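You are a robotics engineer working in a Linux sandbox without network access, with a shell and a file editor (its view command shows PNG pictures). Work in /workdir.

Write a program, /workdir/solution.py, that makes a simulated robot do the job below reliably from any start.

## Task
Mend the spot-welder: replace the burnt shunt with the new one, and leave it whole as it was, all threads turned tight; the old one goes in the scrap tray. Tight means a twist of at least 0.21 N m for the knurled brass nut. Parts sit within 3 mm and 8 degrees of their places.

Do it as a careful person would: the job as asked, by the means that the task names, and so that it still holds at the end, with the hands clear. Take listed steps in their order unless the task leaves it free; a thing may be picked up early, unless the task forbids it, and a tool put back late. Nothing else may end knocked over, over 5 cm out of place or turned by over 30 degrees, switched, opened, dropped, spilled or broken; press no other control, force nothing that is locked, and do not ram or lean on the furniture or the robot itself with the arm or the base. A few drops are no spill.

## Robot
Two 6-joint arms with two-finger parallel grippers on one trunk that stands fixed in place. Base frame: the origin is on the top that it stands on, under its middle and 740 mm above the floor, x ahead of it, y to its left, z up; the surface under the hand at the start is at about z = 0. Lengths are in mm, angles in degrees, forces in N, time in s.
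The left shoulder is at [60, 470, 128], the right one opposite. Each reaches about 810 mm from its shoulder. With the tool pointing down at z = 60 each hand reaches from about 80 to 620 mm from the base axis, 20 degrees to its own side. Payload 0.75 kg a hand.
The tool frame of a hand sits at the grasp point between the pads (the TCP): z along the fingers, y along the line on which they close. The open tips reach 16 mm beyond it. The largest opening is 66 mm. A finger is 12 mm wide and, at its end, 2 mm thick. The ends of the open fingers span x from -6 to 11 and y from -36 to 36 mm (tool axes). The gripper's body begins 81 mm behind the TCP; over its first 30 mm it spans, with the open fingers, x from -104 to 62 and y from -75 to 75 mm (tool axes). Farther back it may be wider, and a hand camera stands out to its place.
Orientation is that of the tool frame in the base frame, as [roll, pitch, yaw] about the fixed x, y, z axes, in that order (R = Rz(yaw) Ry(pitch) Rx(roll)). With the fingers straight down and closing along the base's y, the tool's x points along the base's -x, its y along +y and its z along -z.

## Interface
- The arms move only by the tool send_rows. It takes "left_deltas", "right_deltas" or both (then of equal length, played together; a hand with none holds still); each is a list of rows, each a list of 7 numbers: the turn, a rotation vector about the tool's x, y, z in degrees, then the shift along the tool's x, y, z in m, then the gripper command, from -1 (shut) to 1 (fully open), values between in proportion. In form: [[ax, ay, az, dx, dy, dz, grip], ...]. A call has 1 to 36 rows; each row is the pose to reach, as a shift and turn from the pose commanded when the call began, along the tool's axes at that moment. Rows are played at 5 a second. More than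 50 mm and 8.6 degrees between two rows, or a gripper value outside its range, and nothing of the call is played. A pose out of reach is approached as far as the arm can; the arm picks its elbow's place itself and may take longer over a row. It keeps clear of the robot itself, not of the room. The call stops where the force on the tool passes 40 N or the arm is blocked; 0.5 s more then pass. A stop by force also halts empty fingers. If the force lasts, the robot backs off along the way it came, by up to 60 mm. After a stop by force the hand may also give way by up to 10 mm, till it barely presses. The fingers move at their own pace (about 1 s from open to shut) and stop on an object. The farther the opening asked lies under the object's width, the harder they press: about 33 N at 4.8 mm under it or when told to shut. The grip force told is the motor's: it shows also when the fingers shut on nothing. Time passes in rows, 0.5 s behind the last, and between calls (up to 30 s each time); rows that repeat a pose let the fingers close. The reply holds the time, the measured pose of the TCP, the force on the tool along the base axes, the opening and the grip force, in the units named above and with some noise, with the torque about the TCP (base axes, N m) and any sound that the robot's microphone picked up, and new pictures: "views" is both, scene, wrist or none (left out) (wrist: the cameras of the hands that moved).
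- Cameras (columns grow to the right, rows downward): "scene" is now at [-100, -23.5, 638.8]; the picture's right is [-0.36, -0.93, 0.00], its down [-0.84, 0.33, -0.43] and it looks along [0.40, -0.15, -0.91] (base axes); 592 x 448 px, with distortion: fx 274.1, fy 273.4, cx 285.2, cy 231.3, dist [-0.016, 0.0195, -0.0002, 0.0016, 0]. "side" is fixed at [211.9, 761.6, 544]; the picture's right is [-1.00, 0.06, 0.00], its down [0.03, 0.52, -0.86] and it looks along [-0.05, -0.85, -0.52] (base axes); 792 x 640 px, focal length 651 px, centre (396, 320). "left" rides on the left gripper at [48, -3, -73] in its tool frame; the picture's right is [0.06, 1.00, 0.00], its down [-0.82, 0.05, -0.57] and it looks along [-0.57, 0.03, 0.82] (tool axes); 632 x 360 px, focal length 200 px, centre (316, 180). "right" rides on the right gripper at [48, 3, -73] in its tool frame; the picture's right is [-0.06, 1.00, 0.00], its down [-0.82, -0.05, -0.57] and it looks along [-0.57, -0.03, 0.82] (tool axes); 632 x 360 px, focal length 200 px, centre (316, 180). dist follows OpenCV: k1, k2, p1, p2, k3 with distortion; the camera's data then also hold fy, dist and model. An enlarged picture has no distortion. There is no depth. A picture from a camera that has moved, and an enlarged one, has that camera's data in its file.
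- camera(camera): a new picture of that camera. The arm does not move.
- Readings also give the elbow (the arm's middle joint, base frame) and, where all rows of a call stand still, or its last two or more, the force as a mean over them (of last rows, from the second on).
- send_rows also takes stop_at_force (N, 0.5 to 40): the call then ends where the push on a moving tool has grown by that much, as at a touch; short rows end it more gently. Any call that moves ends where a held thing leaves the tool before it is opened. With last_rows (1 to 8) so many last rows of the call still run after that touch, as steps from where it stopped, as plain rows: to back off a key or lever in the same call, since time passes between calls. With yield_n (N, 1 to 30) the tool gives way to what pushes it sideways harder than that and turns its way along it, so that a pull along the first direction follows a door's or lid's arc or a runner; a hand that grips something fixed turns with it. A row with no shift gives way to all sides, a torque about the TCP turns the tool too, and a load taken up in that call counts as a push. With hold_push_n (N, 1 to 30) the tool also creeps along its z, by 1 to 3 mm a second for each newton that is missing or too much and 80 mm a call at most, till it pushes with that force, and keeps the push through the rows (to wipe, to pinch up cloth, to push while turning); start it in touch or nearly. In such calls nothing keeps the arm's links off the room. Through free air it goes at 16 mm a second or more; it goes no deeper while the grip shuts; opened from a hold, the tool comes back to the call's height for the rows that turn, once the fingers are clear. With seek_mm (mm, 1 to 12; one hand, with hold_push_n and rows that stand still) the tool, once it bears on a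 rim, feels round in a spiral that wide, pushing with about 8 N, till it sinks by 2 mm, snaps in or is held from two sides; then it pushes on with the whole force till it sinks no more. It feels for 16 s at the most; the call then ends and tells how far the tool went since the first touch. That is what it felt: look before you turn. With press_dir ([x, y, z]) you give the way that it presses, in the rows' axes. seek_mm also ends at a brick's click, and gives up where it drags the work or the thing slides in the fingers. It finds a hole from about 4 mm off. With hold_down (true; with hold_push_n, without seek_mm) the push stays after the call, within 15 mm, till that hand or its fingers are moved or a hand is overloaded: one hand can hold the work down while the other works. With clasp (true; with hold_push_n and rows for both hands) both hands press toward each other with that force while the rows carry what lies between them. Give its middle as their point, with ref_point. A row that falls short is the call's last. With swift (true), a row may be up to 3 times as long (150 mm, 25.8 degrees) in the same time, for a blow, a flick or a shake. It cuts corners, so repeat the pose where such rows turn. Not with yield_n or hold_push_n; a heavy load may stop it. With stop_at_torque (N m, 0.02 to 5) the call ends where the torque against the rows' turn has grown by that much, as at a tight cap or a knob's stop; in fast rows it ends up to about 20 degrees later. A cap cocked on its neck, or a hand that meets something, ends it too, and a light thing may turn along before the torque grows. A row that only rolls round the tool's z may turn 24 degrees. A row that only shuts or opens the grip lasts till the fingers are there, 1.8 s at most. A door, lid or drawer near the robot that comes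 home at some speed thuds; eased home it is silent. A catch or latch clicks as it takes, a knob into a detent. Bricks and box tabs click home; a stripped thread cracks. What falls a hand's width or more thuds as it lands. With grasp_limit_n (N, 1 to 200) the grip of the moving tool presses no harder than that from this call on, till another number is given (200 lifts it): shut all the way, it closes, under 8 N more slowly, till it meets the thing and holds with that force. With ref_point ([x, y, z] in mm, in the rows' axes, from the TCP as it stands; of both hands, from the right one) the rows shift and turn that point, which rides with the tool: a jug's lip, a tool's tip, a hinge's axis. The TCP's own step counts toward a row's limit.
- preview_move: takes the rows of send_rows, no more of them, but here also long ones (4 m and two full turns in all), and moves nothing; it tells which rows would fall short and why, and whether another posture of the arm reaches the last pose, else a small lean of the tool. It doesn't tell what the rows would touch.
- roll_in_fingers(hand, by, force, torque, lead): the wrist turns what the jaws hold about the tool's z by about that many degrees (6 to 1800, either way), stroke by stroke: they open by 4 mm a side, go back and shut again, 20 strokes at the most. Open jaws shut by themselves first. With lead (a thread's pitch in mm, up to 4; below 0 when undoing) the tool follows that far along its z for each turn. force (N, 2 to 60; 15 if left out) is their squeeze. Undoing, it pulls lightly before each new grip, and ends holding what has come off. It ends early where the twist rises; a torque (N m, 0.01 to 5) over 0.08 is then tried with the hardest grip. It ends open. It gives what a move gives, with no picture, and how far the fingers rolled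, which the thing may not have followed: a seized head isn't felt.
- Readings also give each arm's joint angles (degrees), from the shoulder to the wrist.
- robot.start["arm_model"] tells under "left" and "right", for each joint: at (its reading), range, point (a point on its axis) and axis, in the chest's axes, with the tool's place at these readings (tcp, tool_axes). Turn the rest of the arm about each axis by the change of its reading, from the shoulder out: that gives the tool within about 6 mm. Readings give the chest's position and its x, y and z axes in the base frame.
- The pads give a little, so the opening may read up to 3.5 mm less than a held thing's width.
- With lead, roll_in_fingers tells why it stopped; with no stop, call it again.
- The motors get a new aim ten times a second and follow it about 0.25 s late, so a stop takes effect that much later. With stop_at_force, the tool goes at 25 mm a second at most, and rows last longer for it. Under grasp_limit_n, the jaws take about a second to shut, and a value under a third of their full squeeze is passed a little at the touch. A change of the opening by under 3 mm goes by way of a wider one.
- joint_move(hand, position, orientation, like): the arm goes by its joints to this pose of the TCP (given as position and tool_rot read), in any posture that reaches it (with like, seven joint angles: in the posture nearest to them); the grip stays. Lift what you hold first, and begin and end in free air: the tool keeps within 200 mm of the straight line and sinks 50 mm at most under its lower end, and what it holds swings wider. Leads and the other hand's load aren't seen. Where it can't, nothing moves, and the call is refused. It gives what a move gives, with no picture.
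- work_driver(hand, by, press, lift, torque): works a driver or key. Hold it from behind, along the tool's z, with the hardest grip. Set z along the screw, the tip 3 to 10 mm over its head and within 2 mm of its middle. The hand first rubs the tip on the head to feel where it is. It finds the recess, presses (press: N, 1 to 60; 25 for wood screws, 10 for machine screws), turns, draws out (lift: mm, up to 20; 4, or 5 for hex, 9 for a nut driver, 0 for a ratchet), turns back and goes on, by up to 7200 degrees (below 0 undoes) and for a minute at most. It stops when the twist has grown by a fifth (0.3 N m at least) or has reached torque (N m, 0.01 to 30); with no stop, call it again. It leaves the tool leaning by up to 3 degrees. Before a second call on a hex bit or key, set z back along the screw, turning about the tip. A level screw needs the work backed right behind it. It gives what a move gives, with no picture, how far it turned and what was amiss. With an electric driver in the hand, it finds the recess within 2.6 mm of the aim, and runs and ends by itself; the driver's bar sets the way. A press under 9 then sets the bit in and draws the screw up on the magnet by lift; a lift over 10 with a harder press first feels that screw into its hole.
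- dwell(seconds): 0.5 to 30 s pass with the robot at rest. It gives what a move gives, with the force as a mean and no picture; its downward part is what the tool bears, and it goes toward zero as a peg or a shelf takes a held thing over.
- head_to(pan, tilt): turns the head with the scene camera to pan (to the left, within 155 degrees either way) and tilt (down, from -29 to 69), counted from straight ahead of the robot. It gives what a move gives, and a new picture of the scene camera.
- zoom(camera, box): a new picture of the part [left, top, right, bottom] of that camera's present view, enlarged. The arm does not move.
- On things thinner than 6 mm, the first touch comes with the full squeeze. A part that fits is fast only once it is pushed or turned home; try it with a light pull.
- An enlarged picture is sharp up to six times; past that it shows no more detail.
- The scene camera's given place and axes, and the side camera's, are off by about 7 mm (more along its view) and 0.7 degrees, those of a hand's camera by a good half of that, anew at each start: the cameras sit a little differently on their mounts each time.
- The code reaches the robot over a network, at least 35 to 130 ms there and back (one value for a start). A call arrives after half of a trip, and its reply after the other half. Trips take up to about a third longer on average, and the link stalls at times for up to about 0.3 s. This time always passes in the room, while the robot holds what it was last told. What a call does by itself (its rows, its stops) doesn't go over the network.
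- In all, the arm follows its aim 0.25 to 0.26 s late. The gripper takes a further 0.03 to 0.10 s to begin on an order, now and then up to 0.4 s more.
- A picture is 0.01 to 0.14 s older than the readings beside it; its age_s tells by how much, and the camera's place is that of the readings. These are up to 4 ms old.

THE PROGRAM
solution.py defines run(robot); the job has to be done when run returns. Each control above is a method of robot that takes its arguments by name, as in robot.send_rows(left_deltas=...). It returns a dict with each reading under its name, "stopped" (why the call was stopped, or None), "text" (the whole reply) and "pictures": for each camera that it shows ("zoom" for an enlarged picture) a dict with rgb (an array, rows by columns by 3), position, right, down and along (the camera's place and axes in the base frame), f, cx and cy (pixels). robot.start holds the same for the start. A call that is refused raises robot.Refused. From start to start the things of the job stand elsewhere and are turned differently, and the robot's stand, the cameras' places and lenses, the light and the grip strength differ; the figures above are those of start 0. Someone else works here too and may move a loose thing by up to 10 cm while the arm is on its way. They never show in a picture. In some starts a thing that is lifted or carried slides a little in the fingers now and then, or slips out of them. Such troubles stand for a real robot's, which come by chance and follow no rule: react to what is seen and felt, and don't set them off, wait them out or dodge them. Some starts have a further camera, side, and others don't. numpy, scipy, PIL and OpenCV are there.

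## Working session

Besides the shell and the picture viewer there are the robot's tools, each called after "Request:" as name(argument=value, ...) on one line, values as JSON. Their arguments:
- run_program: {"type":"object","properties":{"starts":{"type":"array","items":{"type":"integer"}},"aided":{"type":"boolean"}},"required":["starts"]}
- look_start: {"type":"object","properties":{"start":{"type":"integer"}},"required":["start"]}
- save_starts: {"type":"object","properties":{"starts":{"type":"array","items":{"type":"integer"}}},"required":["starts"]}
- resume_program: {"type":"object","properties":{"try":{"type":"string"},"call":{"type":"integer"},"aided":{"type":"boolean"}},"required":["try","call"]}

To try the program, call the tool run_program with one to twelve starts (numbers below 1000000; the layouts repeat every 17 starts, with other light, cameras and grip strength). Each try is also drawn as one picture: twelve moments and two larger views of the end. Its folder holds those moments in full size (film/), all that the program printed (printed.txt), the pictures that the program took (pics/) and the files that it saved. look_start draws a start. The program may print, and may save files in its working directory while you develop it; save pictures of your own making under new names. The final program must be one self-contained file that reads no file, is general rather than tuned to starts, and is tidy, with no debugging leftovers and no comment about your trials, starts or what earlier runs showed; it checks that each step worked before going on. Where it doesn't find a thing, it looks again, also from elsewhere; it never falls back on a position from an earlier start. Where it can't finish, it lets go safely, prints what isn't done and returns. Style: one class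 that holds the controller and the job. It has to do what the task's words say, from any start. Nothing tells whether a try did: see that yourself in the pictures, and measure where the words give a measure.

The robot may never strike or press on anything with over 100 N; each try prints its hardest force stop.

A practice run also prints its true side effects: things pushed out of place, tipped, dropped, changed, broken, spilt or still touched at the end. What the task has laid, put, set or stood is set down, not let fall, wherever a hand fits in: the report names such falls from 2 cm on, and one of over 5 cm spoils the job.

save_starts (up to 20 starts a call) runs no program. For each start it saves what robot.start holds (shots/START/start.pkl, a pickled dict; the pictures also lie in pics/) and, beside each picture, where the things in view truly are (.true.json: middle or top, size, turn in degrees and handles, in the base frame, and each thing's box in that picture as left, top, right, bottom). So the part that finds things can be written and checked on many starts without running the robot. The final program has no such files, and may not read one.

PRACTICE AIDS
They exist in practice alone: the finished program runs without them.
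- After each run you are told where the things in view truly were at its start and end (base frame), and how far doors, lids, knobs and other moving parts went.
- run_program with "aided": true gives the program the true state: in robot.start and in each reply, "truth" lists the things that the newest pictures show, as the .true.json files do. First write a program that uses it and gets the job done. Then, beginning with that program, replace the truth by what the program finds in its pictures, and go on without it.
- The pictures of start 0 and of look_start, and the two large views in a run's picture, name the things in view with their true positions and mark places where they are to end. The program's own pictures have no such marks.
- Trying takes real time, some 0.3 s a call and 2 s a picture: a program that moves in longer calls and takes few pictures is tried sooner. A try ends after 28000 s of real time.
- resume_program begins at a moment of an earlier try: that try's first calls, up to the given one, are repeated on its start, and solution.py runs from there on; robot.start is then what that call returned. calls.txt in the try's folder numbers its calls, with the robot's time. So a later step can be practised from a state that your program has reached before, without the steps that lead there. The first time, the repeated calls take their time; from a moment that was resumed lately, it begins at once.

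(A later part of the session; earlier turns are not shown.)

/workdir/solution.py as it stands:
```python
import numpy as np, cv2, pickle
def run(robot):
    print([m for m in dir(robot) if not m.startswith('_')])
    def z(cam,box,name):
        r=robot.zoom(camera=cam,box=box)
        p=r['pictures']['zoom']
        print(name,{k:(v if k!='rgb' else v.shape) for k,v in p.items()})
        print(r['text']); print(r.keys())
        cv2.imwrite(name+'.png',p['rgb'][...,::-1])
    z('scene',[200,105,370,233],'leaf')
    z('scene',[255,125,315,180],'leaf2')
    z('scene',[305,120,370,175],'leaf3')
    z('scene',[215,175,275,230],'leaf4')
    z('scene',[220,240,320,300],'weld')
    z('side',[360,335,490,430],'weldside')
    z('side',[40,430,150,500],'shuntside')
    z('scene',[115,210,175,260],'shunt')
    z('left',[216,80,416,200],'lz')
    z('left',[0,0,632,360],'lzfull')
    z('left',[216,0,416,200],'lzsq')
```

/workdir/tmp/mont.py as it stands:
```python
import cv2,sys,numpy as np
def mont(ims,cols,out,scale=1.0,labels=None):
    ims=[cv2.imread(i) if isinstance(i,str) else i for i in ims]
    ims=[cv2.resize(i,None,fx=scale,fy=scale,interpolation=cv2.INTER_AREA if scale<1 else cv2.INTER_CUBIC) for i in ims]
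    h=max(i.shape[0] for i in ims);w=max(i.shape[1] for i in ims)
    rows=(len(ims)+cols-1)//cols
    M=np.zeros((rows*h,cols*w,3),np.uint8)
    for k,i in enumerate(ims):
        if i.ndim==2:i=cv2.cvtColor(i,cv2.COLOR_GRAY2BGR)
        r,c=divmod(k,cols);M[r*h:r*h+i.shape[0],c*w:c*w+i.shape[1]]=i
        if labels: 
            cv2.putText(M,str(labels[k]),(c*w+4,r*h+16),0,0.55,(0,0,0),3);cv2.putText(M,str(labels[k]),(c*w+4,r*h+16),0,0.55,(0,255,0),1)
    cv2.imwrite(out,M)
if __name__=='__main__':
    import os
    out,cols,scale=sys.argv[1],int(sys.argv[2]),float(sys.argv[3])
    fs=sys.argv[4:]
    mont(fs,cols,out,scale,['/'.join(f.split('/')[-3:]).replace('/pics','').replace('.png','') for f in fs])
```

Request:
run_program(starts=[4], aided=true)

```text
start 4: the program ran to its end; ended at 2 s after 11 calls; force stops 0; side effects: none; picture: runs/002_start4/film.png
truly, at the start (base frame, mm): new shunt middle [318.0, 439.0, 26.0], turned 50.0 degrees; pressure collar middle [163.0, 105.0, 74.0], turned -90.0 degrees; pressure collar middle [163.0, -25.0, 74.0], turned -90.0 degrees; knurled brass nut middle [163.0, 105.0, 88.0], turned -90.0 degrees; knurled brass nut middle [163.0, -25.0, 88.0], turned -90.0 degrees; burnt shunt middle [163.0, 40.0, 88.0], turned -90.0 degrees; scrap tray top [203.0, -315.0, 4.0], turned -90.0 degrees; mug middle [488.0, -430.0, 48.0], turned 50.0 degrees; dust mask middle [488.0, 510.0, 32.0], turned -70.0 degrees; scrap tray middle [203.0, -315.0, 15.0], turned -90.0 degrees; leaflet middle [470.0, -4.0, 133.0], turned -83.0 degrees
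truly, at the end (base frame, mm): new shunt middle [318.0, 439.0, 26.0], turned 50.0 degrees; pressure collar middle [163.0, 105.0, 74.0], turned -90.0 degrees; pressure collar middle [163.0, -25.0, 74.0], turned -90.0 degrees; knurled brass nut middle [163.0, 105.0, 88.0], turned -90.0 degrees; knurled brass nut middle [163.0, -25.0, 88.0], turned -90.0 degrees; burnt shunt middle [163.0, 40.0, 88.0], turned -90.0 degrees; scrap tray top [203.0, -315.0, 4.0], turned -90.0 degrees; mug middle [488.0, -430.0, 48.0], turned 50.0 degrees; dust mask middle [488.0, 510.0, 32.0], turned -70.0 degrees; scrap tray middle [203.0, -315.0, 15.0], turned -90.0 degrees; leaflet middle [470.0, -4.0, 133.0], turned -83.0 degrees
it has an f, cx and cy of its own', 'truth', 'pictures'])
weldside {'position': array([-495.7,  673.8,  545.3]), 'right': array([-0.6567, -0.7542,  0.    ]), 'down': array([-0.2904,  0.2529, -0.9229]), 'along': array([ 0.696 , -0.6061, -0.3851]), 'f': 4255.5, 'cx': 219.3, 'cy': -60.8, 'age_s': 0.106, 'rgb': (640, 792, 3)}
6.09 times; it has an f, cx and cy of its own
dict_keys(['stopped', 'text', '6.09 times; it has an f, cx and cy of its own', 'truth', 'pictures'])
shuntside {'position': array([-495.7,  673.8,  545.3]), 'right': array([-0.6567, -0.7542,  0.    ]), 'down': array([-0.2904,  0.2529, -0.9229]), 'along': array([ 0.696 , -0.6061, -0.3851]), 'f': 5029.3, 'cx': 2563.2, 'cy': -724.0, 'age_s': 0.123, 'rgb': (640, 792, 3)}
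7.20 times; it has an f, cx and cy of its own
dict_keys(['stopped', 'text', '7.20 times; it has an f, cx and cy of its own', 'truth', 'pictures'])
shunt {'position': array([-85. ,   1.4, 649. ]), 'right': array([ 0.0187, -0.9998,  0.    ]), 'down': array([-0.8335, -0.0156, -0.5524]), 'along': array([ 0.5523,  0.0103, -0.8336]), 'f': 2229.2, 'cx': 1556.6, 'cy': 191.3, 'age_s': 0.025, 'rgb': (450, 592, 3)}
8.94 times; it has an f, cx and cy of its own
dict_keys(['stopped', 'text', '8.94 times; it has an f, cx and cy of its own', 'truth', 'pictures'])
lz {'position': array([357.3, 331.8, 323.8]), 'right': array([-0.0578,  0.9982,  0.0087]), 'down': array([0.8271, 0.043 , 0.5605]), 'along': array([ 0.5591,  0.0395, -0.8282]), 'f': 600.2, 'cx': 316.0, 'cy': 300.0, 'age_s': 0.05, 'rgb': (360, 632, 3)}
3.00 times; it has an f, cx and cy of its own
dict_keys(['stopped', 'text', '3.00 times; it has an f, cx and cy of its own', 'truth', 'pictures'])
lzfull {'position': array([357.3, 331.8, 323.8]), 'right': array([-0.0578,  0.9982,  0.0087]), 'down': array([0.8271, 0.043 , 0.5605]), 'along': array([ 0.5591,  0.0395, -0.8282]), 'f': 200.1, 'cx': 316.0, 'cy': 180.0, 'age_s': 0.047, 'rgb': (360, 632, 3)}
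1.00 times; it has an f, cx and cy of its own
dict_keys(['stopped', 'text', '1.00 times; it has an f, cx and cy of its own', 'truth', 'pictures'])
lzsq {'position': array([357.3, 331.8, 323.8]), 'right': array([-0.0578,  0.9982,  0.0087]), 'down': array([0.8271, 0.043 , 0.5604]), 'along': array([ 0.559 ,  0.0395, -0.8282]), 'f': 360.1, 'cx': 316.0, 'cy': 324.0, 'age_s': 0.034, 'rgb': (360, 632, 3)}
1.80 times; it has an f, cx and cy of its own
dict_keys(['stopped', 'text', '1.80 times; it has an f, cx and cy of its own', 'truth', 'pictures'])
```

```bash
cd /workdir; ls -R runs/002_start4; head -5 runs/002_start4/printed.txt; cat runs/002_start4/calls.txt; cd runs/002_start4; python3 ../../tmp/mont.py ../../tmp/m.png 2 1.3 leaf.png leaf2.png leaf3.png leaf4.png;  python3 ../../tmp/mont.py ../../tmp/m2.png 2 1 weld.png weldside.png shuntside.png shunt.png
```

```text
runs/002_start4:
calls.txt
film
film.png
leaf.png
leaf2.png
leaf3.png
leaf4.png
lz.png
lzfull.png
lzsq.png
pics
printed.txt
shunt.png
shuntside.png
solution.py
weld.png
weldside.png

runs/002_start4/film:
00_0s.png
01_0s.png
02_0s.png
03_0s.png
04_0s.png
05_0s.png
06_2s.png
07_2s.png
08_2s.png
09_2s.png
10_2s.png
11_2s.png

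runs/002_start4/pics:
000_left.json
000_left.png
000_right.json
000_right.png
000_scene.json
000_scene.png
000_side.json
000_side.png
001_zoom.json
001_zoom.png
002_zoom.json
002_zoom.png
003_zoom.json
003_zoom.png
004_zoom.json
004_zoom.png
005_zoom.json
005_zoom.png
006_zoom.json
006_zoom.png
007_zoom.json
007_zoom.png
008_zoom.json
008_zoom.png
009_zoom.json
009_zoom.png
010_zoom.json
010_zoom.png
011_zoom.json
011_zoom.png
['Refused', 'start']
leaf {'position': array([-85. ,   1.4, 649. ]), 'right': array([ 0.0187, -0.9998,  0.    ]), 'down': array([-0.8335, -0.0156, -0.5524]), 'along': array([ 0.5523,  0.0103, -0.8336]), 'f': 865.4, 'cx': 297.5, 'cy': 442.8, 'age_s': 0.042, 'rgb': (450, 592, 3)}
3.47 times; it has an f, cx and cy of its own
dict_keys(['stopped', 'text', '3.47 times; it has an f, cx and cy of its own', 'truth', 'pictures'])
leaf2 {'position': array([-85. ,   1.4, 649. ]), 'right': array([ 0.0187, -0.9998,  0.    ]), 'down': array([-0.8335, -0.0155, -0.5524]), 'along': array([ 0.5523,  0.0103, -0.8336]), 'f': 2028.6, 'cx': 298.2, 'cy': 869.0, 'age_s': 0.039, 'rgb': (450, 592, 3)}
1 0.1 s zoom
2 0.3 s zoom
3 0.4 s zoom
4 0.5 s zoom
5 0.7 s zoom
6 0.8 s zoom
7 0.9 s zoom
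8 1.1 s zoom
9 1.2 s zoom
10 1.4 s zoom
11 1.5 s zoom
```

View /workdir/tmp/m.png

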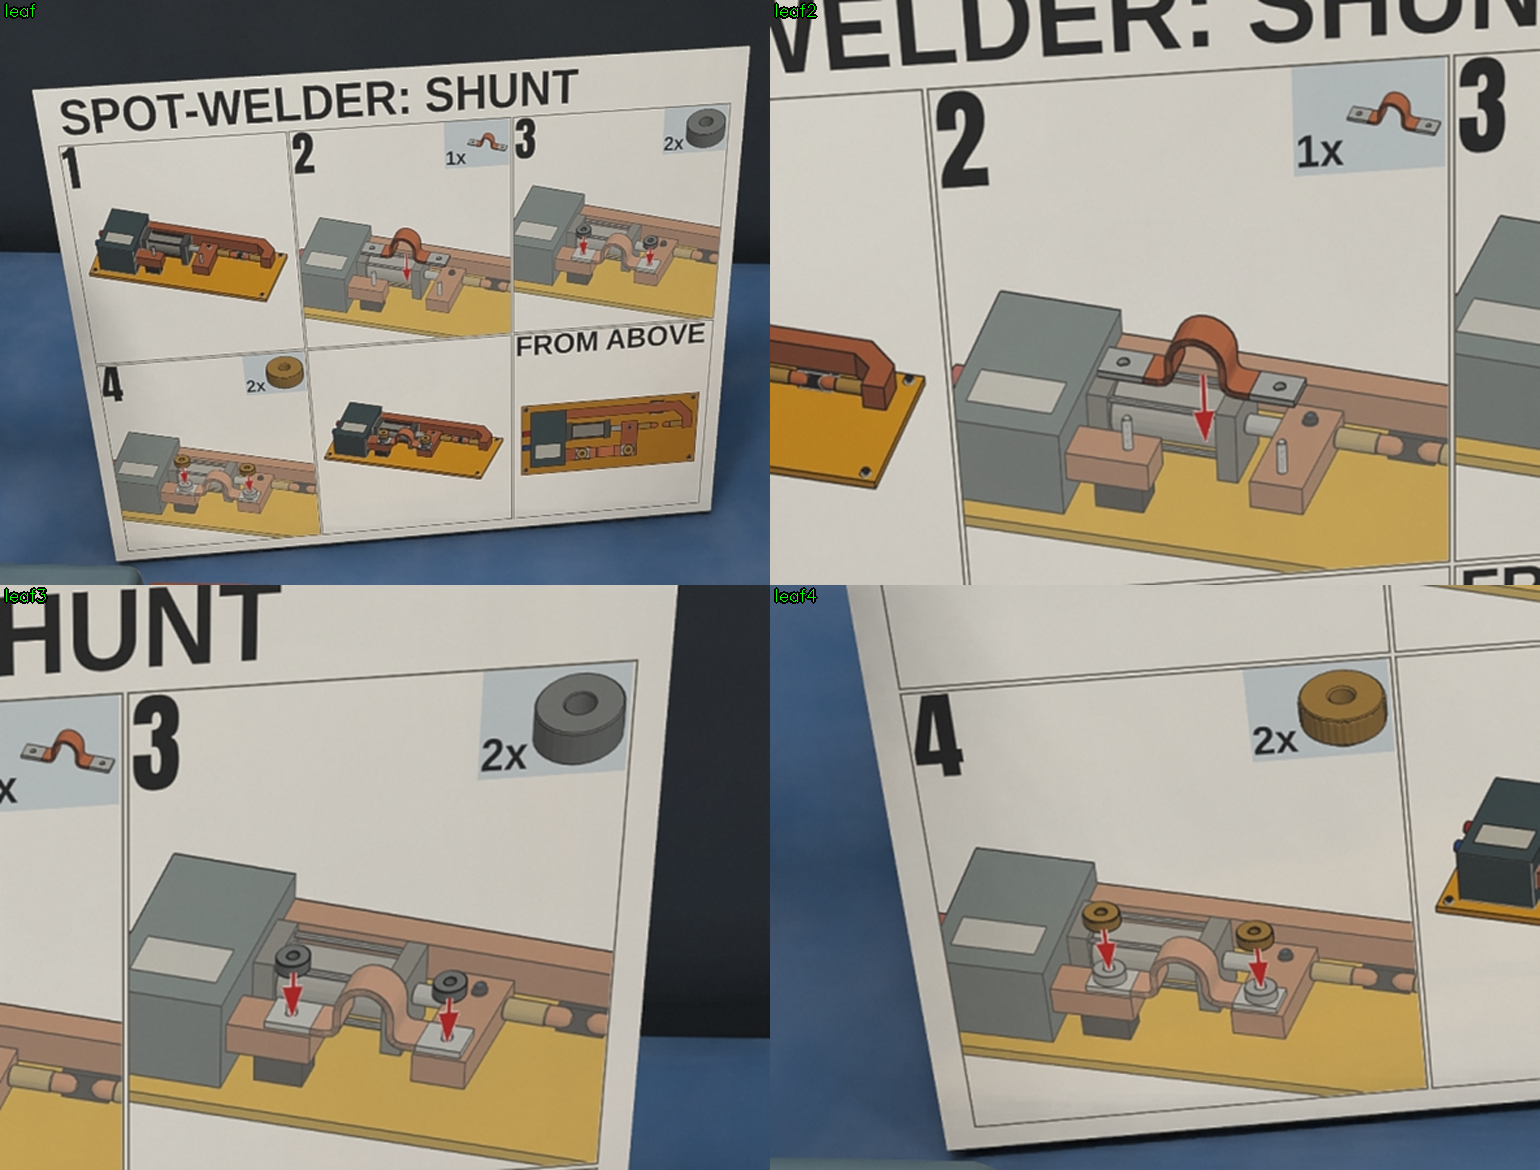

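View /workdir/tmp/m2.png

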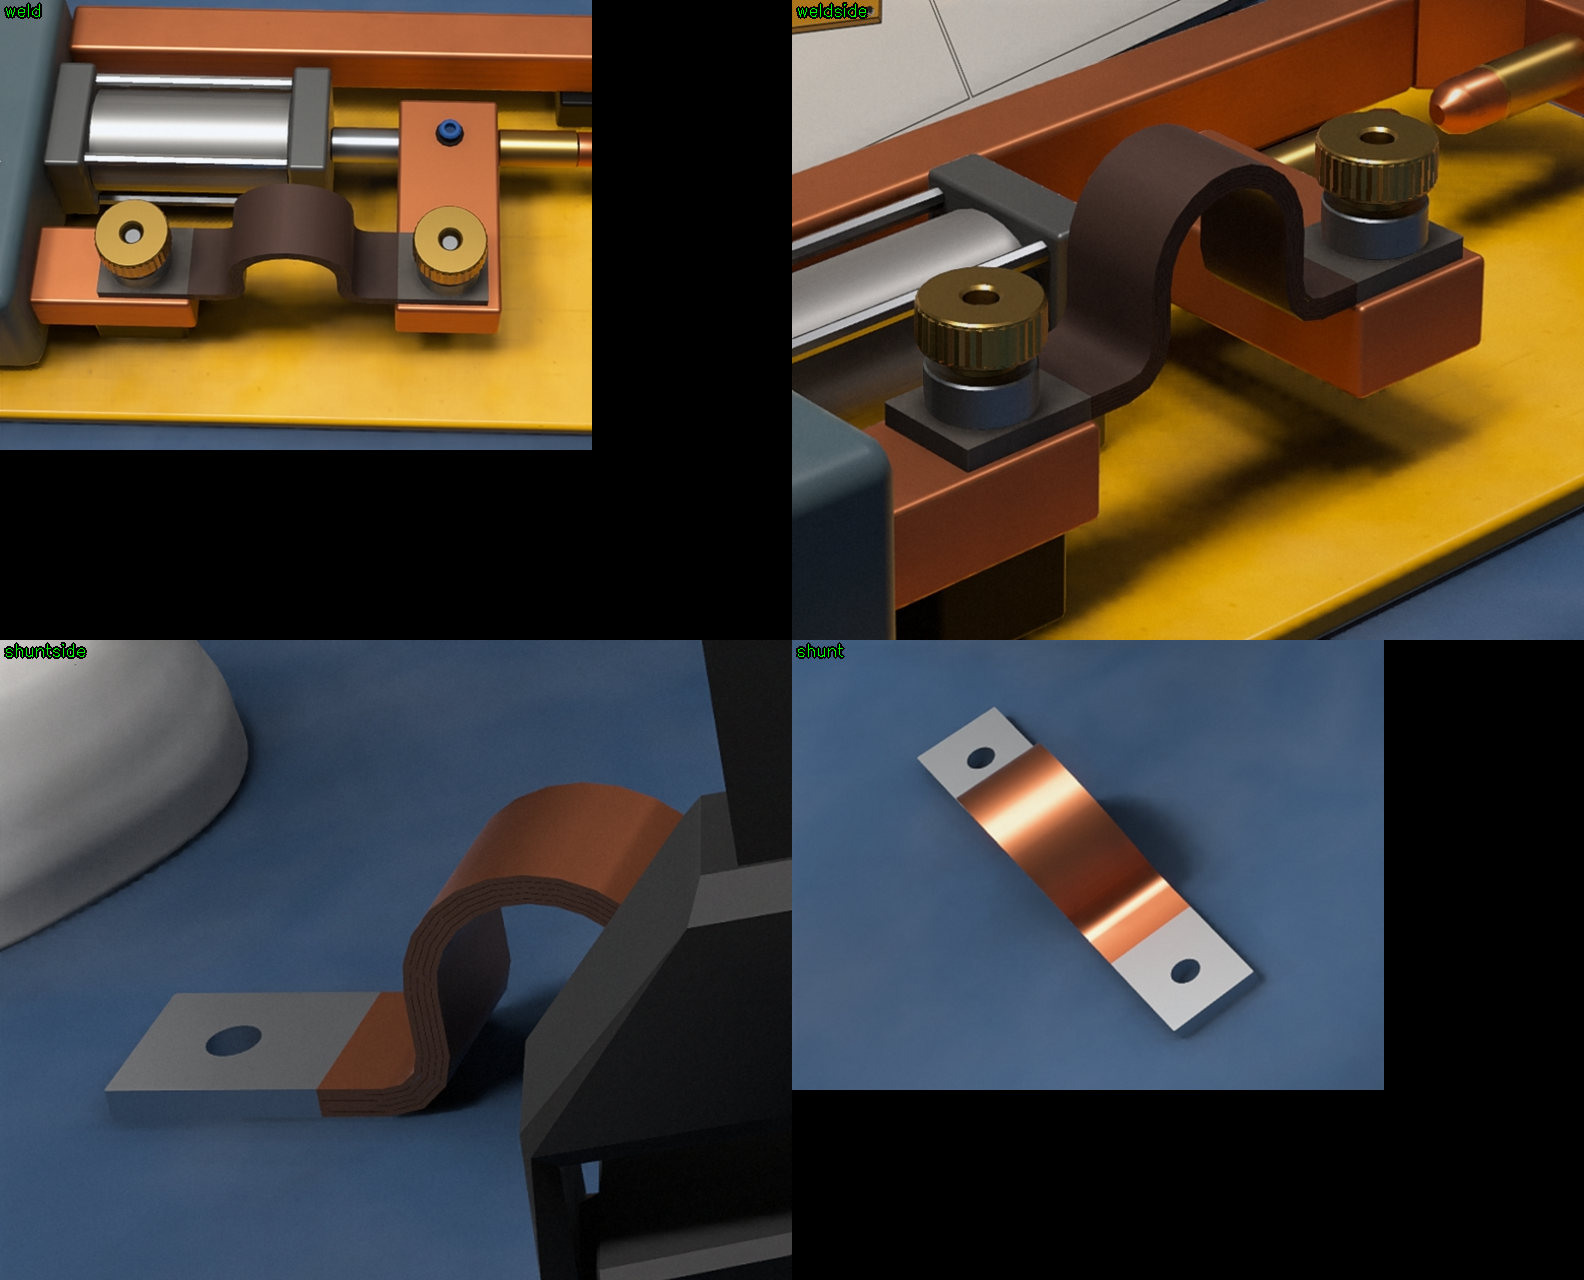

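```bash
cd /workdir; mkdir -p dev; cat > dev/base0.py <<'E'
import numpy as np, cv2, pickle, time
from scipy.spatial.transform import Rotation as Rot
np.set_printoptions(precision=2,suppress=True,linewidth=200)
def down(yaw,lean=0):
    return Rot.from_euler('z',yaw,degrees=True).as_matrix()@np.diag([-1.,1,-1])@Rot.from_euler('y',lean,degrees=True).as_matrix()
class X:
    def __init__(s,robot):
        s.r=robot; s.last=dict(robot.start); s.log=[]; s.grip={'left':1.,'right':1.}
        s.cmd={h:s.pose(h) for h in s.grip}; s.n=0
    def pose(s,h):
        return np.array(s.last[h+'_position']),Rot.from_euler('xyz',s.last[h+'_tool_rot'],degrees=True).as_matrix()
    def call(s,name,**k):
        t=time.time()
        r=getattr(s.r,name)(**k); s.n+=1
        s.last.update({a:b for a,b in r.items() if a!='pictures'})
        s.log.append(dict(n=s.n,name=name,args=k,state=dict(s.last),pics=r.get('pictures'),cmd=dict(s.cmd),real=time.time()-t))
        return r
    def show(s,h,tag=''):
        p,R=s.pose(h); cp,cR=s.cmd[h]; L=s.last
        print(s.n,tag,h,'t',L['time_s'],'p',p,'err',p-cp,Rot.from_matrix(R@cR.T).as_rotvec(degrees=True),'F',L[h+'_ft_force'],'T',L[h+'_torque'],'w',L[h+'_gripper_width'],L[h+'_finger_force'],L['stopped'])
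    def go(s,h,p,R=None,grip=None,step=30,hold=0,tag='',**k):
        cp,cR=s.cmd[h]; p=np.array(p,float); R=cR if R is None else R
        if grip is not None: s.grip[h]=grip
        d=cR.T@(p-cp); w=Rot.from_matrix(cR.T@R).as_rotvec(degrees=True)
        n=max(1,int(np.ceil(max(np.linalg.norm(d)/step,np.linalg.norm(w)/8))))
        rows=[[*(w*min(i,n)/n),*(d*min(i,n)/n/1000),s.grip[h]] for i in range(1,n+1+hold)]
        rows=[[float(v) for v in r] for r in rows]
        s.cmd[h]=(p,R)
        r=s.call('send_rows',**{h+'_deltas':rows},**k)
        s.show(h,tag); return r
    def save(s): pickle.dump(s.log,open('log.pkl','wb'))
    def truth(s,name,r=None):
        t=(r or s.r.start)['truth']
        return [o for o in t if o['name']==name and 'centre' in o]
E
cat dev/base0.py > solution.py; cat >> solution.py <<'E'
def run(robot):
    x=X(robot)
    print(robot.start['truth'])
    nuts=sorted([np.array(o['centre']) for o in x.truth('knurled brass nut')],key=lambda c:-c[1])
    nuts={'left':nuts[0],'right':nuts[-1]}
    try:
      r=x.call('dwell',seconds=1); print(r['text']); x.show('left'); x.show('right')
      x.go('right',[250,-300,240],down(0))
      for h,sg in (('left',1),('right',-1)):
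        c=nuts[h]
        for yaw,z,dx,dy in [(0,200,0,0),(0,150,0,0),(0,120,0,0),(45,130,0,0),(90,130,0,0),(-45,130,0,0),(-90,130,0,0),(0,180,-60,0),(0,180,-60,100*sg),(0,180,20,100*sg),(0,140,0,-40*sg)]:
            r=x.go(h,[c[0]+dx,c[1]+dy,z],down(yaw),hold=2,views='wrist')
        print(r['text'])
        p=np.array([c[0],c[1],140.])
        x.go(h,p)
        for ax in range(3):
            for d in [1,1,1,1,1,1,-1,-1,-1,-1,-1,-1]:
                p=p.copy(); p[ax]+=d
                x.go(h,p,tag='ax%d'%ax)
        x.call('dwell',seconds=3); x.show(h,'dwell')
        x.go(h,[c[0],c[1],200])
        x.go(h,[c[0]-150,sg*200,120],down(-90*sg),views='wrist')
        for g in (0.3,-0.1,-1,1):
            x.go(h,x.cmd[h][0],grip=g,hold=2,views='wrist')
        x.go(h,[250,300*sg,240],down(0))
    finally:
      x.save()
E
```

```text
(no output)
```

Request:
run_program(starts=[7], aided=true)

```text
start 7: the program ran to its end; ended at 146 s after 114 calls; force stops 0; side effects: none; picture: runs/003_start7/film.png
truly, at the start (base frame, mm): new shunt middle [241.0, 345.0, 26.0], turned 125.0 degrees; pressure collar middle [263.0, 55.0, 74.0], turned -90.0 degrees; pressure collar middle [263.0, -75.0, 74.0], turned -90.0 degrees; knurled brass nut middle [263.0, 55.0, 88.0], turned -90.0 degrees; knurled brass nut middle [263.0, -75.0, 88.0], turned -90.0 degrees; burnt shunt middle [263.0, -10.0, 88.0], turned -90.0 degrees; scrap tray top [303.0, -365.0, 4.0], turned -90.0 degrees; scrap tray middle [303.0, -365.0, 15.0], turned -90.0 degrees; leaflet middle [621.0, 61.0, 133.0], turned -89.0 degrees
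truly, at the end (base frame, mm): new shunt middle [241.0, 345.0, 26.0], turned 125.0 degrees; pressure collar middle [263.0, 55.0, 74.0], turned -90.0 degrees; pressure collar middle [263.0, -75.0, 74.0], turned -90.0 degrees; knurled brass nut middle [263.0, 55.0, 88.0], turned -90.0 degrees; knurled brass nut middle [263.0, -75.0, 88.0], turned -90.0 degrees; burnt shunt middle [263.0, -10.0, 88.0], turned -90.0 degrees; scrap tray top [303.0, -365.0, 4.0], turned -90.0 degrees; scrap tray middle [303.0, -365.0, 15.0], turned -90.0 degrees; mug middle [588.0, -480.0, 48.0], turned 50.0 degrees; dust mask middle [588.0, 460.0, 32.0], turned -70.0 degrees
x2 right t 121.5 p [262.6 -74.5 134.8] err [-0.4  0.5 -8.2] [-0.9  0.2  0.1] F [2.7, 4.3, -1.2] T [0.05, -0.02, -0.01] w 65.9 0.1 None
98 ax2 right t 122.2 p [262.1 -75.2 135.1] err [-0.9 -0.2 -8.9] [-1.1  0.4  0.1] F [1.8, 2.0, -1.9] T [0.05, -0.01, 0.0] w 65.9 0.1 None
99 ax2 right t 123.0 p [262.2 -75.5 135.9] err [-0.8 -0.5 -9.1] [-1.1  0.4  0.1] F [1.4, 3.1, -2.9] T [0.06, -0.03, -0.02] w 65.9 0.0 None
100 ax2 right t 123.8 p [262.  -76.  136.2] err [-1.  -1.  -9.8] [-1.3  0.4  0.1] F [0.0, -0.1, -3.4] T [0.07, -0.02, 0.02] w 65.9 0.1 None
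101 ax2 right t 124.6 p [262.  -76.  136.4] err [-1.  -1.  -8.6] [-1.2  0.4  0.1] F [0.1, 2.0, -2.7] T [-0.06, 0.06, -0.03] w 65.9 0.0 None
102 ax2 right t 125.4 p [262.3 -75.5 136.4] err [-0.7 -0.5 -7.6] [-1.1  0.4  0.1] F [0.8, 2.9, -1.7] T [-0.05, 0.05, -0.05] w 65.9 0.1 None
103 ax2 right t 126.2 p [262.5 -75.2 136.6] err [-0.5 -0.2 -6.4] [-1.   0.3  0.1] F [-0.1, 1.6, -1.3] T [-0.09, 0.05, -0.02] w 65.9 0.0 None
104 ax2 right t 127.0 p [262.8 -74.5 136.7] err [-0.2  0.5 -5.3] [-0.7  0.1  0.1] F [2.8, 3.9, 0.8] T [-0.06, 0.08, 0.01] w 65.9 0.1 None
105 ax2 right t 127.7 p [262.9 -74.4 136.8] err [-0.1  0.6 -4.2] [-0.7  0.1  0.1] F [1.6, 3.9, -0.6] T [-0.07, 0.04, 0.0] w 65.9 0.1 None
106 ax2 right t 128.5 p [263.  -74.1 136.8] err [ 0.   0.9 -3.2] [-0.6  0.1  0.1] F [1.3, 2.6, 0.1] T [-0.06, 0.05, -0.04] w 65.9 0.0 None
107 dwell right t 132.1 p [263.1 -74.1 136.3] err [ 0.1  0.9 -3.7] [-0.5 -0.   0.1] F [1.5, 3.8, 0.0] T [0.03, 0.0, 0.03] w 65.9 0.1 None
108  right t 133.1 p [263.2 -74.6 190. ] err [  0.2   0.4 -10. ] [-1.3  0.4  0. ] F [1.3, 1.0, -2.3] T [0.04, 0.01, 0.06] w 65.9 0.1 None
109  right t 136.1 p [ 115.1 -199.4  119.4] err [ 2.1  0.6 -0.6] [-0.3 -0.5 -0.7] F [0.8, 5.6, 0.6] T [-0.1, 0.05, -0.13] w 65.9 0.0 None
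110  right t 137.7 p [ 115.6 -199.6  118.6] err [ 2.6  0.4 -1.4] [-0.1 -0.6 -0.6] F [1.1, 5.1, 0.6] T [-0.03, 0.04, -0.07] w 42.9 0.0 None
111  right t 139.1 p [ 115.3 -200.   118.6] err [ 2.3  0.  -1.4] [-0.2 -0.7 -0.4] F [1.4, 2.9, -0.9] T [0.08, 0.04, 0.01] w 30.0 0.1 None
112  right t 140.7 p [ 114.5 -200.5  118.6] err [ 1.5 -0.5 -1.4] [-0.4 -0.5 -0.1] F [-0.3, 2.5, -1.6] T [0.06, -0.06, -0.07] w 0.0 25.0 None
113  right t 142.7 p [ 114.3 -200.6  118.7] err [ 1.3 -0.6 -1.3] [-0.4 -0.5 -0.1] F [0.2, 1.5, -1.1] T [0.05, -0.05, -0.06] w 65.9 0.1 None
114  right t 145.7 p [ 247.2 -300.9  238. ] err [-2.8 -0.9 -2. ] [ 0.3 -0.1  0.9] F [-3.2, -2.2, -2.8] T [0.03, -0.01, 0.06] w 65.9 0.1 None
```

```bash
cd /workdir; sed -n 2,100p runs/003_start7/printed.txt | cut -c1-170 | grep -v "^right_\|^chest\|^head"; ls runs/003_start7/pics | grep png | tr '\n' ' '; python3 tmp/mont.py tmp/m.png 3 1 $(ls runs/003_start7/pics/*left.png | sed -n 2,16p)
```

```text
time_s: 1.6
left_position: [327.5, 134.1, 247.8]
left_tool_rot: [178.9, -0.7, 179.8]
left_ft_force: [1.4, -0.5, 0.6]
left_mean force: [0.23, -0.06, 0.26]
left_torque: [-0.01, 0.06, -0.03]
left_gripper_width: 65.9
left_finger_force: 0.2
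left_joint angles: [51.5, 15.5, 0.0, 65.6, -0.1, 100.2, 51.2]
left_elbow: [146.0, 362.0, 401.0]
1  left t 1.6 p [327.5 134.1 247.8] err [0.3 0.2 0. ] [ 0.1 -0.1 -0. ] F [1.4, -0.5, 0.6] T [-0.01, 0.06, -0.03] w 65.9 0.2 None
1  right t 1.6 p [ 316.1 -156.7  249.2] err [ 0.2  0.2 -0.1] [ 0.1  0.  -0. ] F [2.0, 1.9, 1.1] T [-0.06, 0.09, -0.01] w 65.9 0.1 None
2  right t 3.4 p [ 249.9 -297.5  239.8] err [-0.1  2.5 -0.2] [ 0.1 -0.  -0. ] F [2.8, 1.9, 2.8] T [-0.05, -0.03, -0.11] w 65.9 0.1 None
3  left t 5.2 p [263.   56.9 201. ] err [0.  1.9 1. ] [ 0.5  0.1 -0.1] F [-3.5, 7.8, -2.3] T [0.05, 0.08, -0.07] w 65.9 0.1 None
4  left t 6.6 p [264.6  53.9 155.6] err [ 1.6 -1.1  5.6] [-0.3 -0.3 -0. ] F [0.1, -1.0, 2.1] T [0.03, 0.04, -0.07] w 65.9 0.0 None
5  left t 7.8 p [264.3  54.2 125.4] err [ 1.3 -0.8  5.4] [-0.4 -0.3 -0. ] F [0.5, -0.3, 2.8] T [0.06, 0.08, -0.06] w 65.9 0.0 None
6  left t 10.0 p [263.3  56.6 127.1] err [ 0.3  1.6 -2.9] [ 0.57  0.14 -0.4 ] F [-1.5, 1.9, -1.5] T [0.03, 0.08, -0.05] w 65.9 0.0 None
7  left t 12.2 p [264.   55.9 127.4] err [ 1.   0.9 -2.6] [ 0.4 -0.  -0.3] F [0.4, 0.7, 0.3] T [0.0, -0.08, -0.08] w 65.9 0.1 None
8  left t 16.6 p [264.   55.2 128. ] err [ 1.   0.2 -2. ] [ 0.14 -0.14  0.4 ] F [0.4, -0.1, 0.3] T [0.03, -0.02, 0.07] w 65.9 0.1 None
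9  left t 18.8 p [264.3  55.1 128. ] err [ 1.3  0.1 -2. ] [ 0.2 -0.2  0.7] F [1.6, -2.5, 0.7] T [0.05, 0.06, 0.1] w 65.9 0.1 None
10  left t 22.2 p [205.1  56.9 170.4] err [ 2.1  1.9 -9.6] [ 1.5 -0.  -0. ] F [0.4, 0.7, -3.7] T [-0.08, 0.0, -0.09] w 65.9 0.1 None
11  left t 24.0 p [202.6 152.2 178.3] err [-0.4 -2.8 -1.7] [ 0.3 -0.3  0.1] F [2.8, -5.9, 2.4] T [0.08, 0.02, 0.06] w 65.9 0.0 None
12  left t 25.6 p [280.8 156.5 180.6] err [-2.2  1.5  0.6] [ 0.  -0.2  0.1] F [-4.8, 5.2, -2.4] T [-0.02, -0.09, 0.04] w 65.9 0.0 None
13  left t 27.6 p [264.   16.8 140.5] err [1.  1.8 0.5] [ 0.2 -0.1 -0.1] F [-3.3, 8.7, -1.8] T [-0.1, 0.03, -0.09] w 65.9 0.0 None
time_s: 27.6
left_position: [264.0, 16.8, 140.5]
left_tool_rot: [179.8, 0.1, 179.9]
left_ft_force: [-3.3, 8.7, -1.8]
left_mean force: [-3.28, 7.84, -1.99]
left_torque: [-0.1, 0.03, -0.09]
left_gripper_width: 65.9
left_finger_force: 0.0
left_joint angles: [65.8, 29.1, 0.0, 64.8, -0.1, 86.2, 65.7]
left_elbow: [141.0, 289.0, 361.2]
left joints allow a turn about the tool's z of: [240.0, -110.0]
14  left t 28.6 p [262.7  51.3 135. ] err [-0.3 -3.7 -5. ] [0.7 0.1 0.1] F [3.0, -7.7, 0.8] T [0.03, 0.05, 0.1] w 65.9 0.0 None
15 ax0 left t 29.4 p [262.2  52.3 133.7] err [-1.8 -2.7 -6.3] [ 0.7  0.1 -0. ] F [1.0, -6.1, -1.0] T [-0.08, -0.04, 0.1] w 65.9 0.0 None
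16 ax0 left t 30.2 p [262.6  52.7 133.8] err [-2.4 -2.3 -6.2] [ 0.7  0.1 -0. ] F [1.1, -3.9, -0.5] T [-0.07, 0.01, 0.09] w 65.9 0.0 None
17 ax0 left t 31.1 p [263.2  53.1 133.8] err [-2.8 -1.9 -6.2] [ 0.8  0.2 -0. ] F [0.5, -3.5, -1.3] T [-0.08, -0.02, 0.09] w 65.9 0.0 None
18 ax0 left t 31.9 p [264.2  54.2 134.1] err [-2.8 -0.8 -5.9] [ 0.8  0.2 -0. ] F [-0.3, -0.8, -1.6] T [-0.11, -0.01, 0.03] w 65.9 0.2 None
19 ax0 left t 32.7 p [265.6  54.5 134.3] err [-2.4 -0.5 -5.7] [ 0.8  0.2 -0. ] F [0.5, -3.0, -0.7] T [0.06, 0.02, 0.11] w 65.9 0.1 None
20 ax0 left t 33.5 p [266.1  54.8 134.4] err [-2.9 -0.2 -5.6] [ 0.8  0.2 -0. ] F [-2.5, 1.7, -1.7] T [-0.03, -0.01, 0.08] w 65.9 0.0 None
21 ax0 left t 34.3 p [266.2  54.8 134.6] err [-1.8 -0.2 -5.4] [ 0.8  0.2 -0. ] F [0.3, -0.8, -0.5] T [-0.01, 0.01, 0.04] w 65.9 0.2 None
22 ax0 left t 35.0 p [266.3  54.8 134.7] err [-0.7 -0.2 -5.3] [ 0.7  0.1 -0. ] F [1.3, -2.7, -1.0] T [-0.04, 0.02, 0.0] w 65.9 0.1 None
23 ax0 left t 35.8 p [266.3  54.8 134.8] err [ 0.3 -0.2 -5.2] [ 0.7  0.1 -0. ] F [2.0, -2.5, -0.5] T [0.0, 0.04, -0.03] w 65.9 0.0 None
24 ax0 left t 36.6 p [266.3  54.8 134.9] err [ 1.3 -0.2 -5.1] [ 0.7  0.1 -0. ] F [2.4, -5.1, -0.8] T [0.05, 0.02, -0.06] w 65.9 0.0 None
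25 ax0 left t 37.4 p [266.4  54.9 135.2] err [ 2.4 -0.1 -4.8] [ 0.7  0.1 -0. ] F [3.9, -6.1, 0.3] T [0.04, 0.07, -0.05] w 65.9 0.0 None
26 ax0 left t 38.2 p [266.4  54.9 135.2] err [ 3.4 -0.1 -4.8] [0.7 0.1 0.1] F [3.8, -8.5, 0.2] T [0.07, 0.04, -0.09] w 65.9 0.1 None
27 ax1 left t 39.0 p [266.1  55.5 135. ] err [ 3.1 -0.5 -5. ] [0.7 0.1 0.1] F [5.2, -8.4, 0.9] T [0.07, 0.02, -0.04] w 65.9 0.1 None
28 ax1 left t 39.8 p [265.9  55.8 135. ] err [ 2.9 -1.2 -5. ] [0.7 0.1 0.1] F [4.5, -7.7, 0.7] T [0.06, 0.03, -0.02] w 65.9 0.1 None
29 ax1 left t 40.5 p [265.1  56.7 134.9] err [ 2.1 -1.3 -5.1] [0.7 0.1 0.1] F [4.2, -6.9, 0.9] T [0.12, 0.05, 0.0] w 65.9 0.0 None
30 ax1 left t 41.3 p [264.6  57.8 135.3] err [ 1.6 -1.2 -4.7] [0.7 0.1 0.1] F [5.0, -7.3, 0.6] T [0.09, 0.03, -0.01] w 65.9 0.0 None
31 ax1 left t 42.1 p [264.1  58.6 134.8] err [ 1.1 -1.4 -5.2] [0.7 0.1 0.1] F [3.2, -8.5, 0.8] T [0.09, 0.03, -0.01] w 65.9 0.1 None
32 ax1 left t 42.9 p [264.   59.4 134.9] err [ 1.  -1.6 -5.1] [0.6 0.1 0.1] F [3.6, -8.0, 0.4] T [0.13, 0.04, 0.01] w 65.9 0.1 None
33 ax1 left t 43.7 p [264.   59.4 135. ] err [ 1.  -0.6 -5. ] [0.6 0.1 0.1] F [3.8, -4.2, 0.0] T [0.07, 0.1, 0.0] w 65.9 0.1 None
34 ax1 left t 44.5 p [263.9  59.4 135.1] err [ 0.9  0.4 -4.9] [0.6 0.1 0.1] F [0.8, -1.6, -0.9] T [-0.04, 0.05, -0.03] w 65.9 0.1 None
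35 ax1 left t 45.3 p [263.9  59.4 135.2] err [ 0.9  1.4 -4.8] [0.6 0.1 0.1] F [-0.4, 2.7, -2.2] T [-0.08, -0.01, -0.05] w 65.9 0.1 None
36 ax1 left t 46.0 p [263.9  59.3 136.2] err [ 0.9  2.3 -3.8] [0.6 0.1 0.1] F [-1.2, 4.9, -2.4] T [-0.03, -0.04, -0.05] w 65.9 0.0 None
37 ax1 left t 46.8 p [264.4  58.5 137.7] err [ 1.4  2.5 -2.3] [0.4 0.  0.1] F [-2.0, 5.7, -1.4] T [-0.09, -0.07, -0.09] w 65.9 0.1 None
38 ax1 left t 47.6 p [264.4  58.4 137.9] err [ 1.4  3.4 -2.1] [0.4 0.  0.1] F [-2.6, 4.8, -2.2] T [-0.08, -0.04, -0.12] w 65.9 0.1 None
39 ax2 left t 48.4 p [264.5  57.8 138.9] err [ 1.5  2.8 -2.1] [0.4 0.  0.1] F [-2.3, 6.2, -2.4] T [-0.07, -0.02, -0.07] w 65.9 0.1 None
40 ax2 left t 49.2 p [264.6  57.9 140.2] err [ 1.6  2.9 -1.8] [ 0.4 -0.1  0.1] F [-2.5, 6.2, -2.4] T [-0.13, -0.05, -0.03] w 65.9 0.0 None
41 ax2 left t 50.0 p [264.5  58.1 140.7] err [ 1.5  3.1 -2.3] [ 0.5 -0.  -0. ] F [-1.5, 5.0, -2.8] T [-0.06, -0.01, -0.04] w 65.9 0.0 None
42 ax2 left t 50.8 p [264.6  57.5 141.9] err [ 1.6  2.5 -2.1] [ 0.4 -0.  -0. ] F [-1.7, 5.2, -2.9] T [-0.07, 0.0, -0.09] w 65.9 0.1 None
43 ax2 left t 51.5 p [264.4  57.8 142. ] err [ 1.4  2.8 -3. ] [ 0.5 -0.  -0. ] F [-2.4, 4.7, -2.6] T [-0.08, 0.0, -0.05] w 65.9 0.0 None
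44 ax2 left t 52.3 p [264.2  57.9 142.2] err [ 1.2  2.9 -3.8] [ 0.6  0.1 -0. ] F [-2.3, 4.3, -2.6] T [-0.03, 0.02, -0.05] w 65.9 0.2 None
45 ax2 left t 53.1 p [264.1  57.8 143.1] err [ 1.1  2.8 -1.9] [0.5 0.  0. ] F [-2.1, 5.1, -1.9] T [-0.11, -0.05, -0.09] w 65.9 0.1 None
46 ax2 left t 53.9 p [264.1  57.6 143.2] err [ 1.1  2.6 -0.8] [0.5 0.  0. ] F [-1.8, 5.1, -1.3] T [0.04, 0.03, -0.07] w 65.9 0.0 None
47 ax2 left t 54.7 p [264.7  56.4 143.2] err [1.7 1.4 0.2] [ 0.2 -0.2  0. ] F [0.1, -0.2, 0.8] T [0.05, 0.07, -0.05] w 65.9 0.0 None
48 ax2 left t 55.5 p [264.7  56.4 143.1] err [1.7 1.4 1.1] [ 0.2 -0.2  0. ] F [-0.3, -0.3, 0.6] T [0.05, 0.05, -0.06] w 65.9 0.0 None
49 ax2 left t 56.2 p [264.9  55.9 143.1] err [1.9 0.9 2.1] [ 0.  -0.2  0. ] F [-0.1, 0.1, 0.6] T [0.06, 0.07, -0.01] w 65.9 0.1 None
50 ax2 left t 57.0 p [265.3  55.  142.3] err [2.3 0.  2.3] [-0.2 -0.3 -0. ] F [1.2, -1.9, 2.2] T [0.08, 0.03, -0.05] w 65.9 0.1 None
51 dwell left t 60.6 p [265.   55.2 141.8] err [2.  0.2 1.8] [-0.2 -0.3 -0. ] F [0.9, -2.1, 2.3] T [0.05, 0.06, -0.09] w 65.9 0.0 None
52  left t 61.6 p [264.5  56.1 190.7] err [ 1.5  1.1 -9.3] [1.  0.2 0.1] F [-0.9, 2.3, -2.9] T [-0.04, -0.01, -0.04] w 65.9 0.0 None
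53  left t 64.6 p [116.4 198.6 120.9] err [ 3.4 -1.4  0.9] [-0.1 -0.5  1. ] F [1.2, -4.9, 0.3] T [0.03, 0.04, 0.05] w 65.9 0.0 None
000_left.png 000_right.png 000_scene.png 000_side.png 003_left.png 005_left.png 006_left.png 007_left.png 008_left.png 010_left.png 011_left.png 013_left.png 014_left.png 016_left.png 017_left.png 063_left.png 065_left.png 066_left.png 067_left.png 068_left.png 071_right.png 073_right.png 074_right.png 075_right.png 076_right.png 078_right.png 079_right.png 081_right.png 082_right.png 084_right.png 085_right.png 131_right.png 132_right.png 133_right.png 135_right.png 136_right.png 
```

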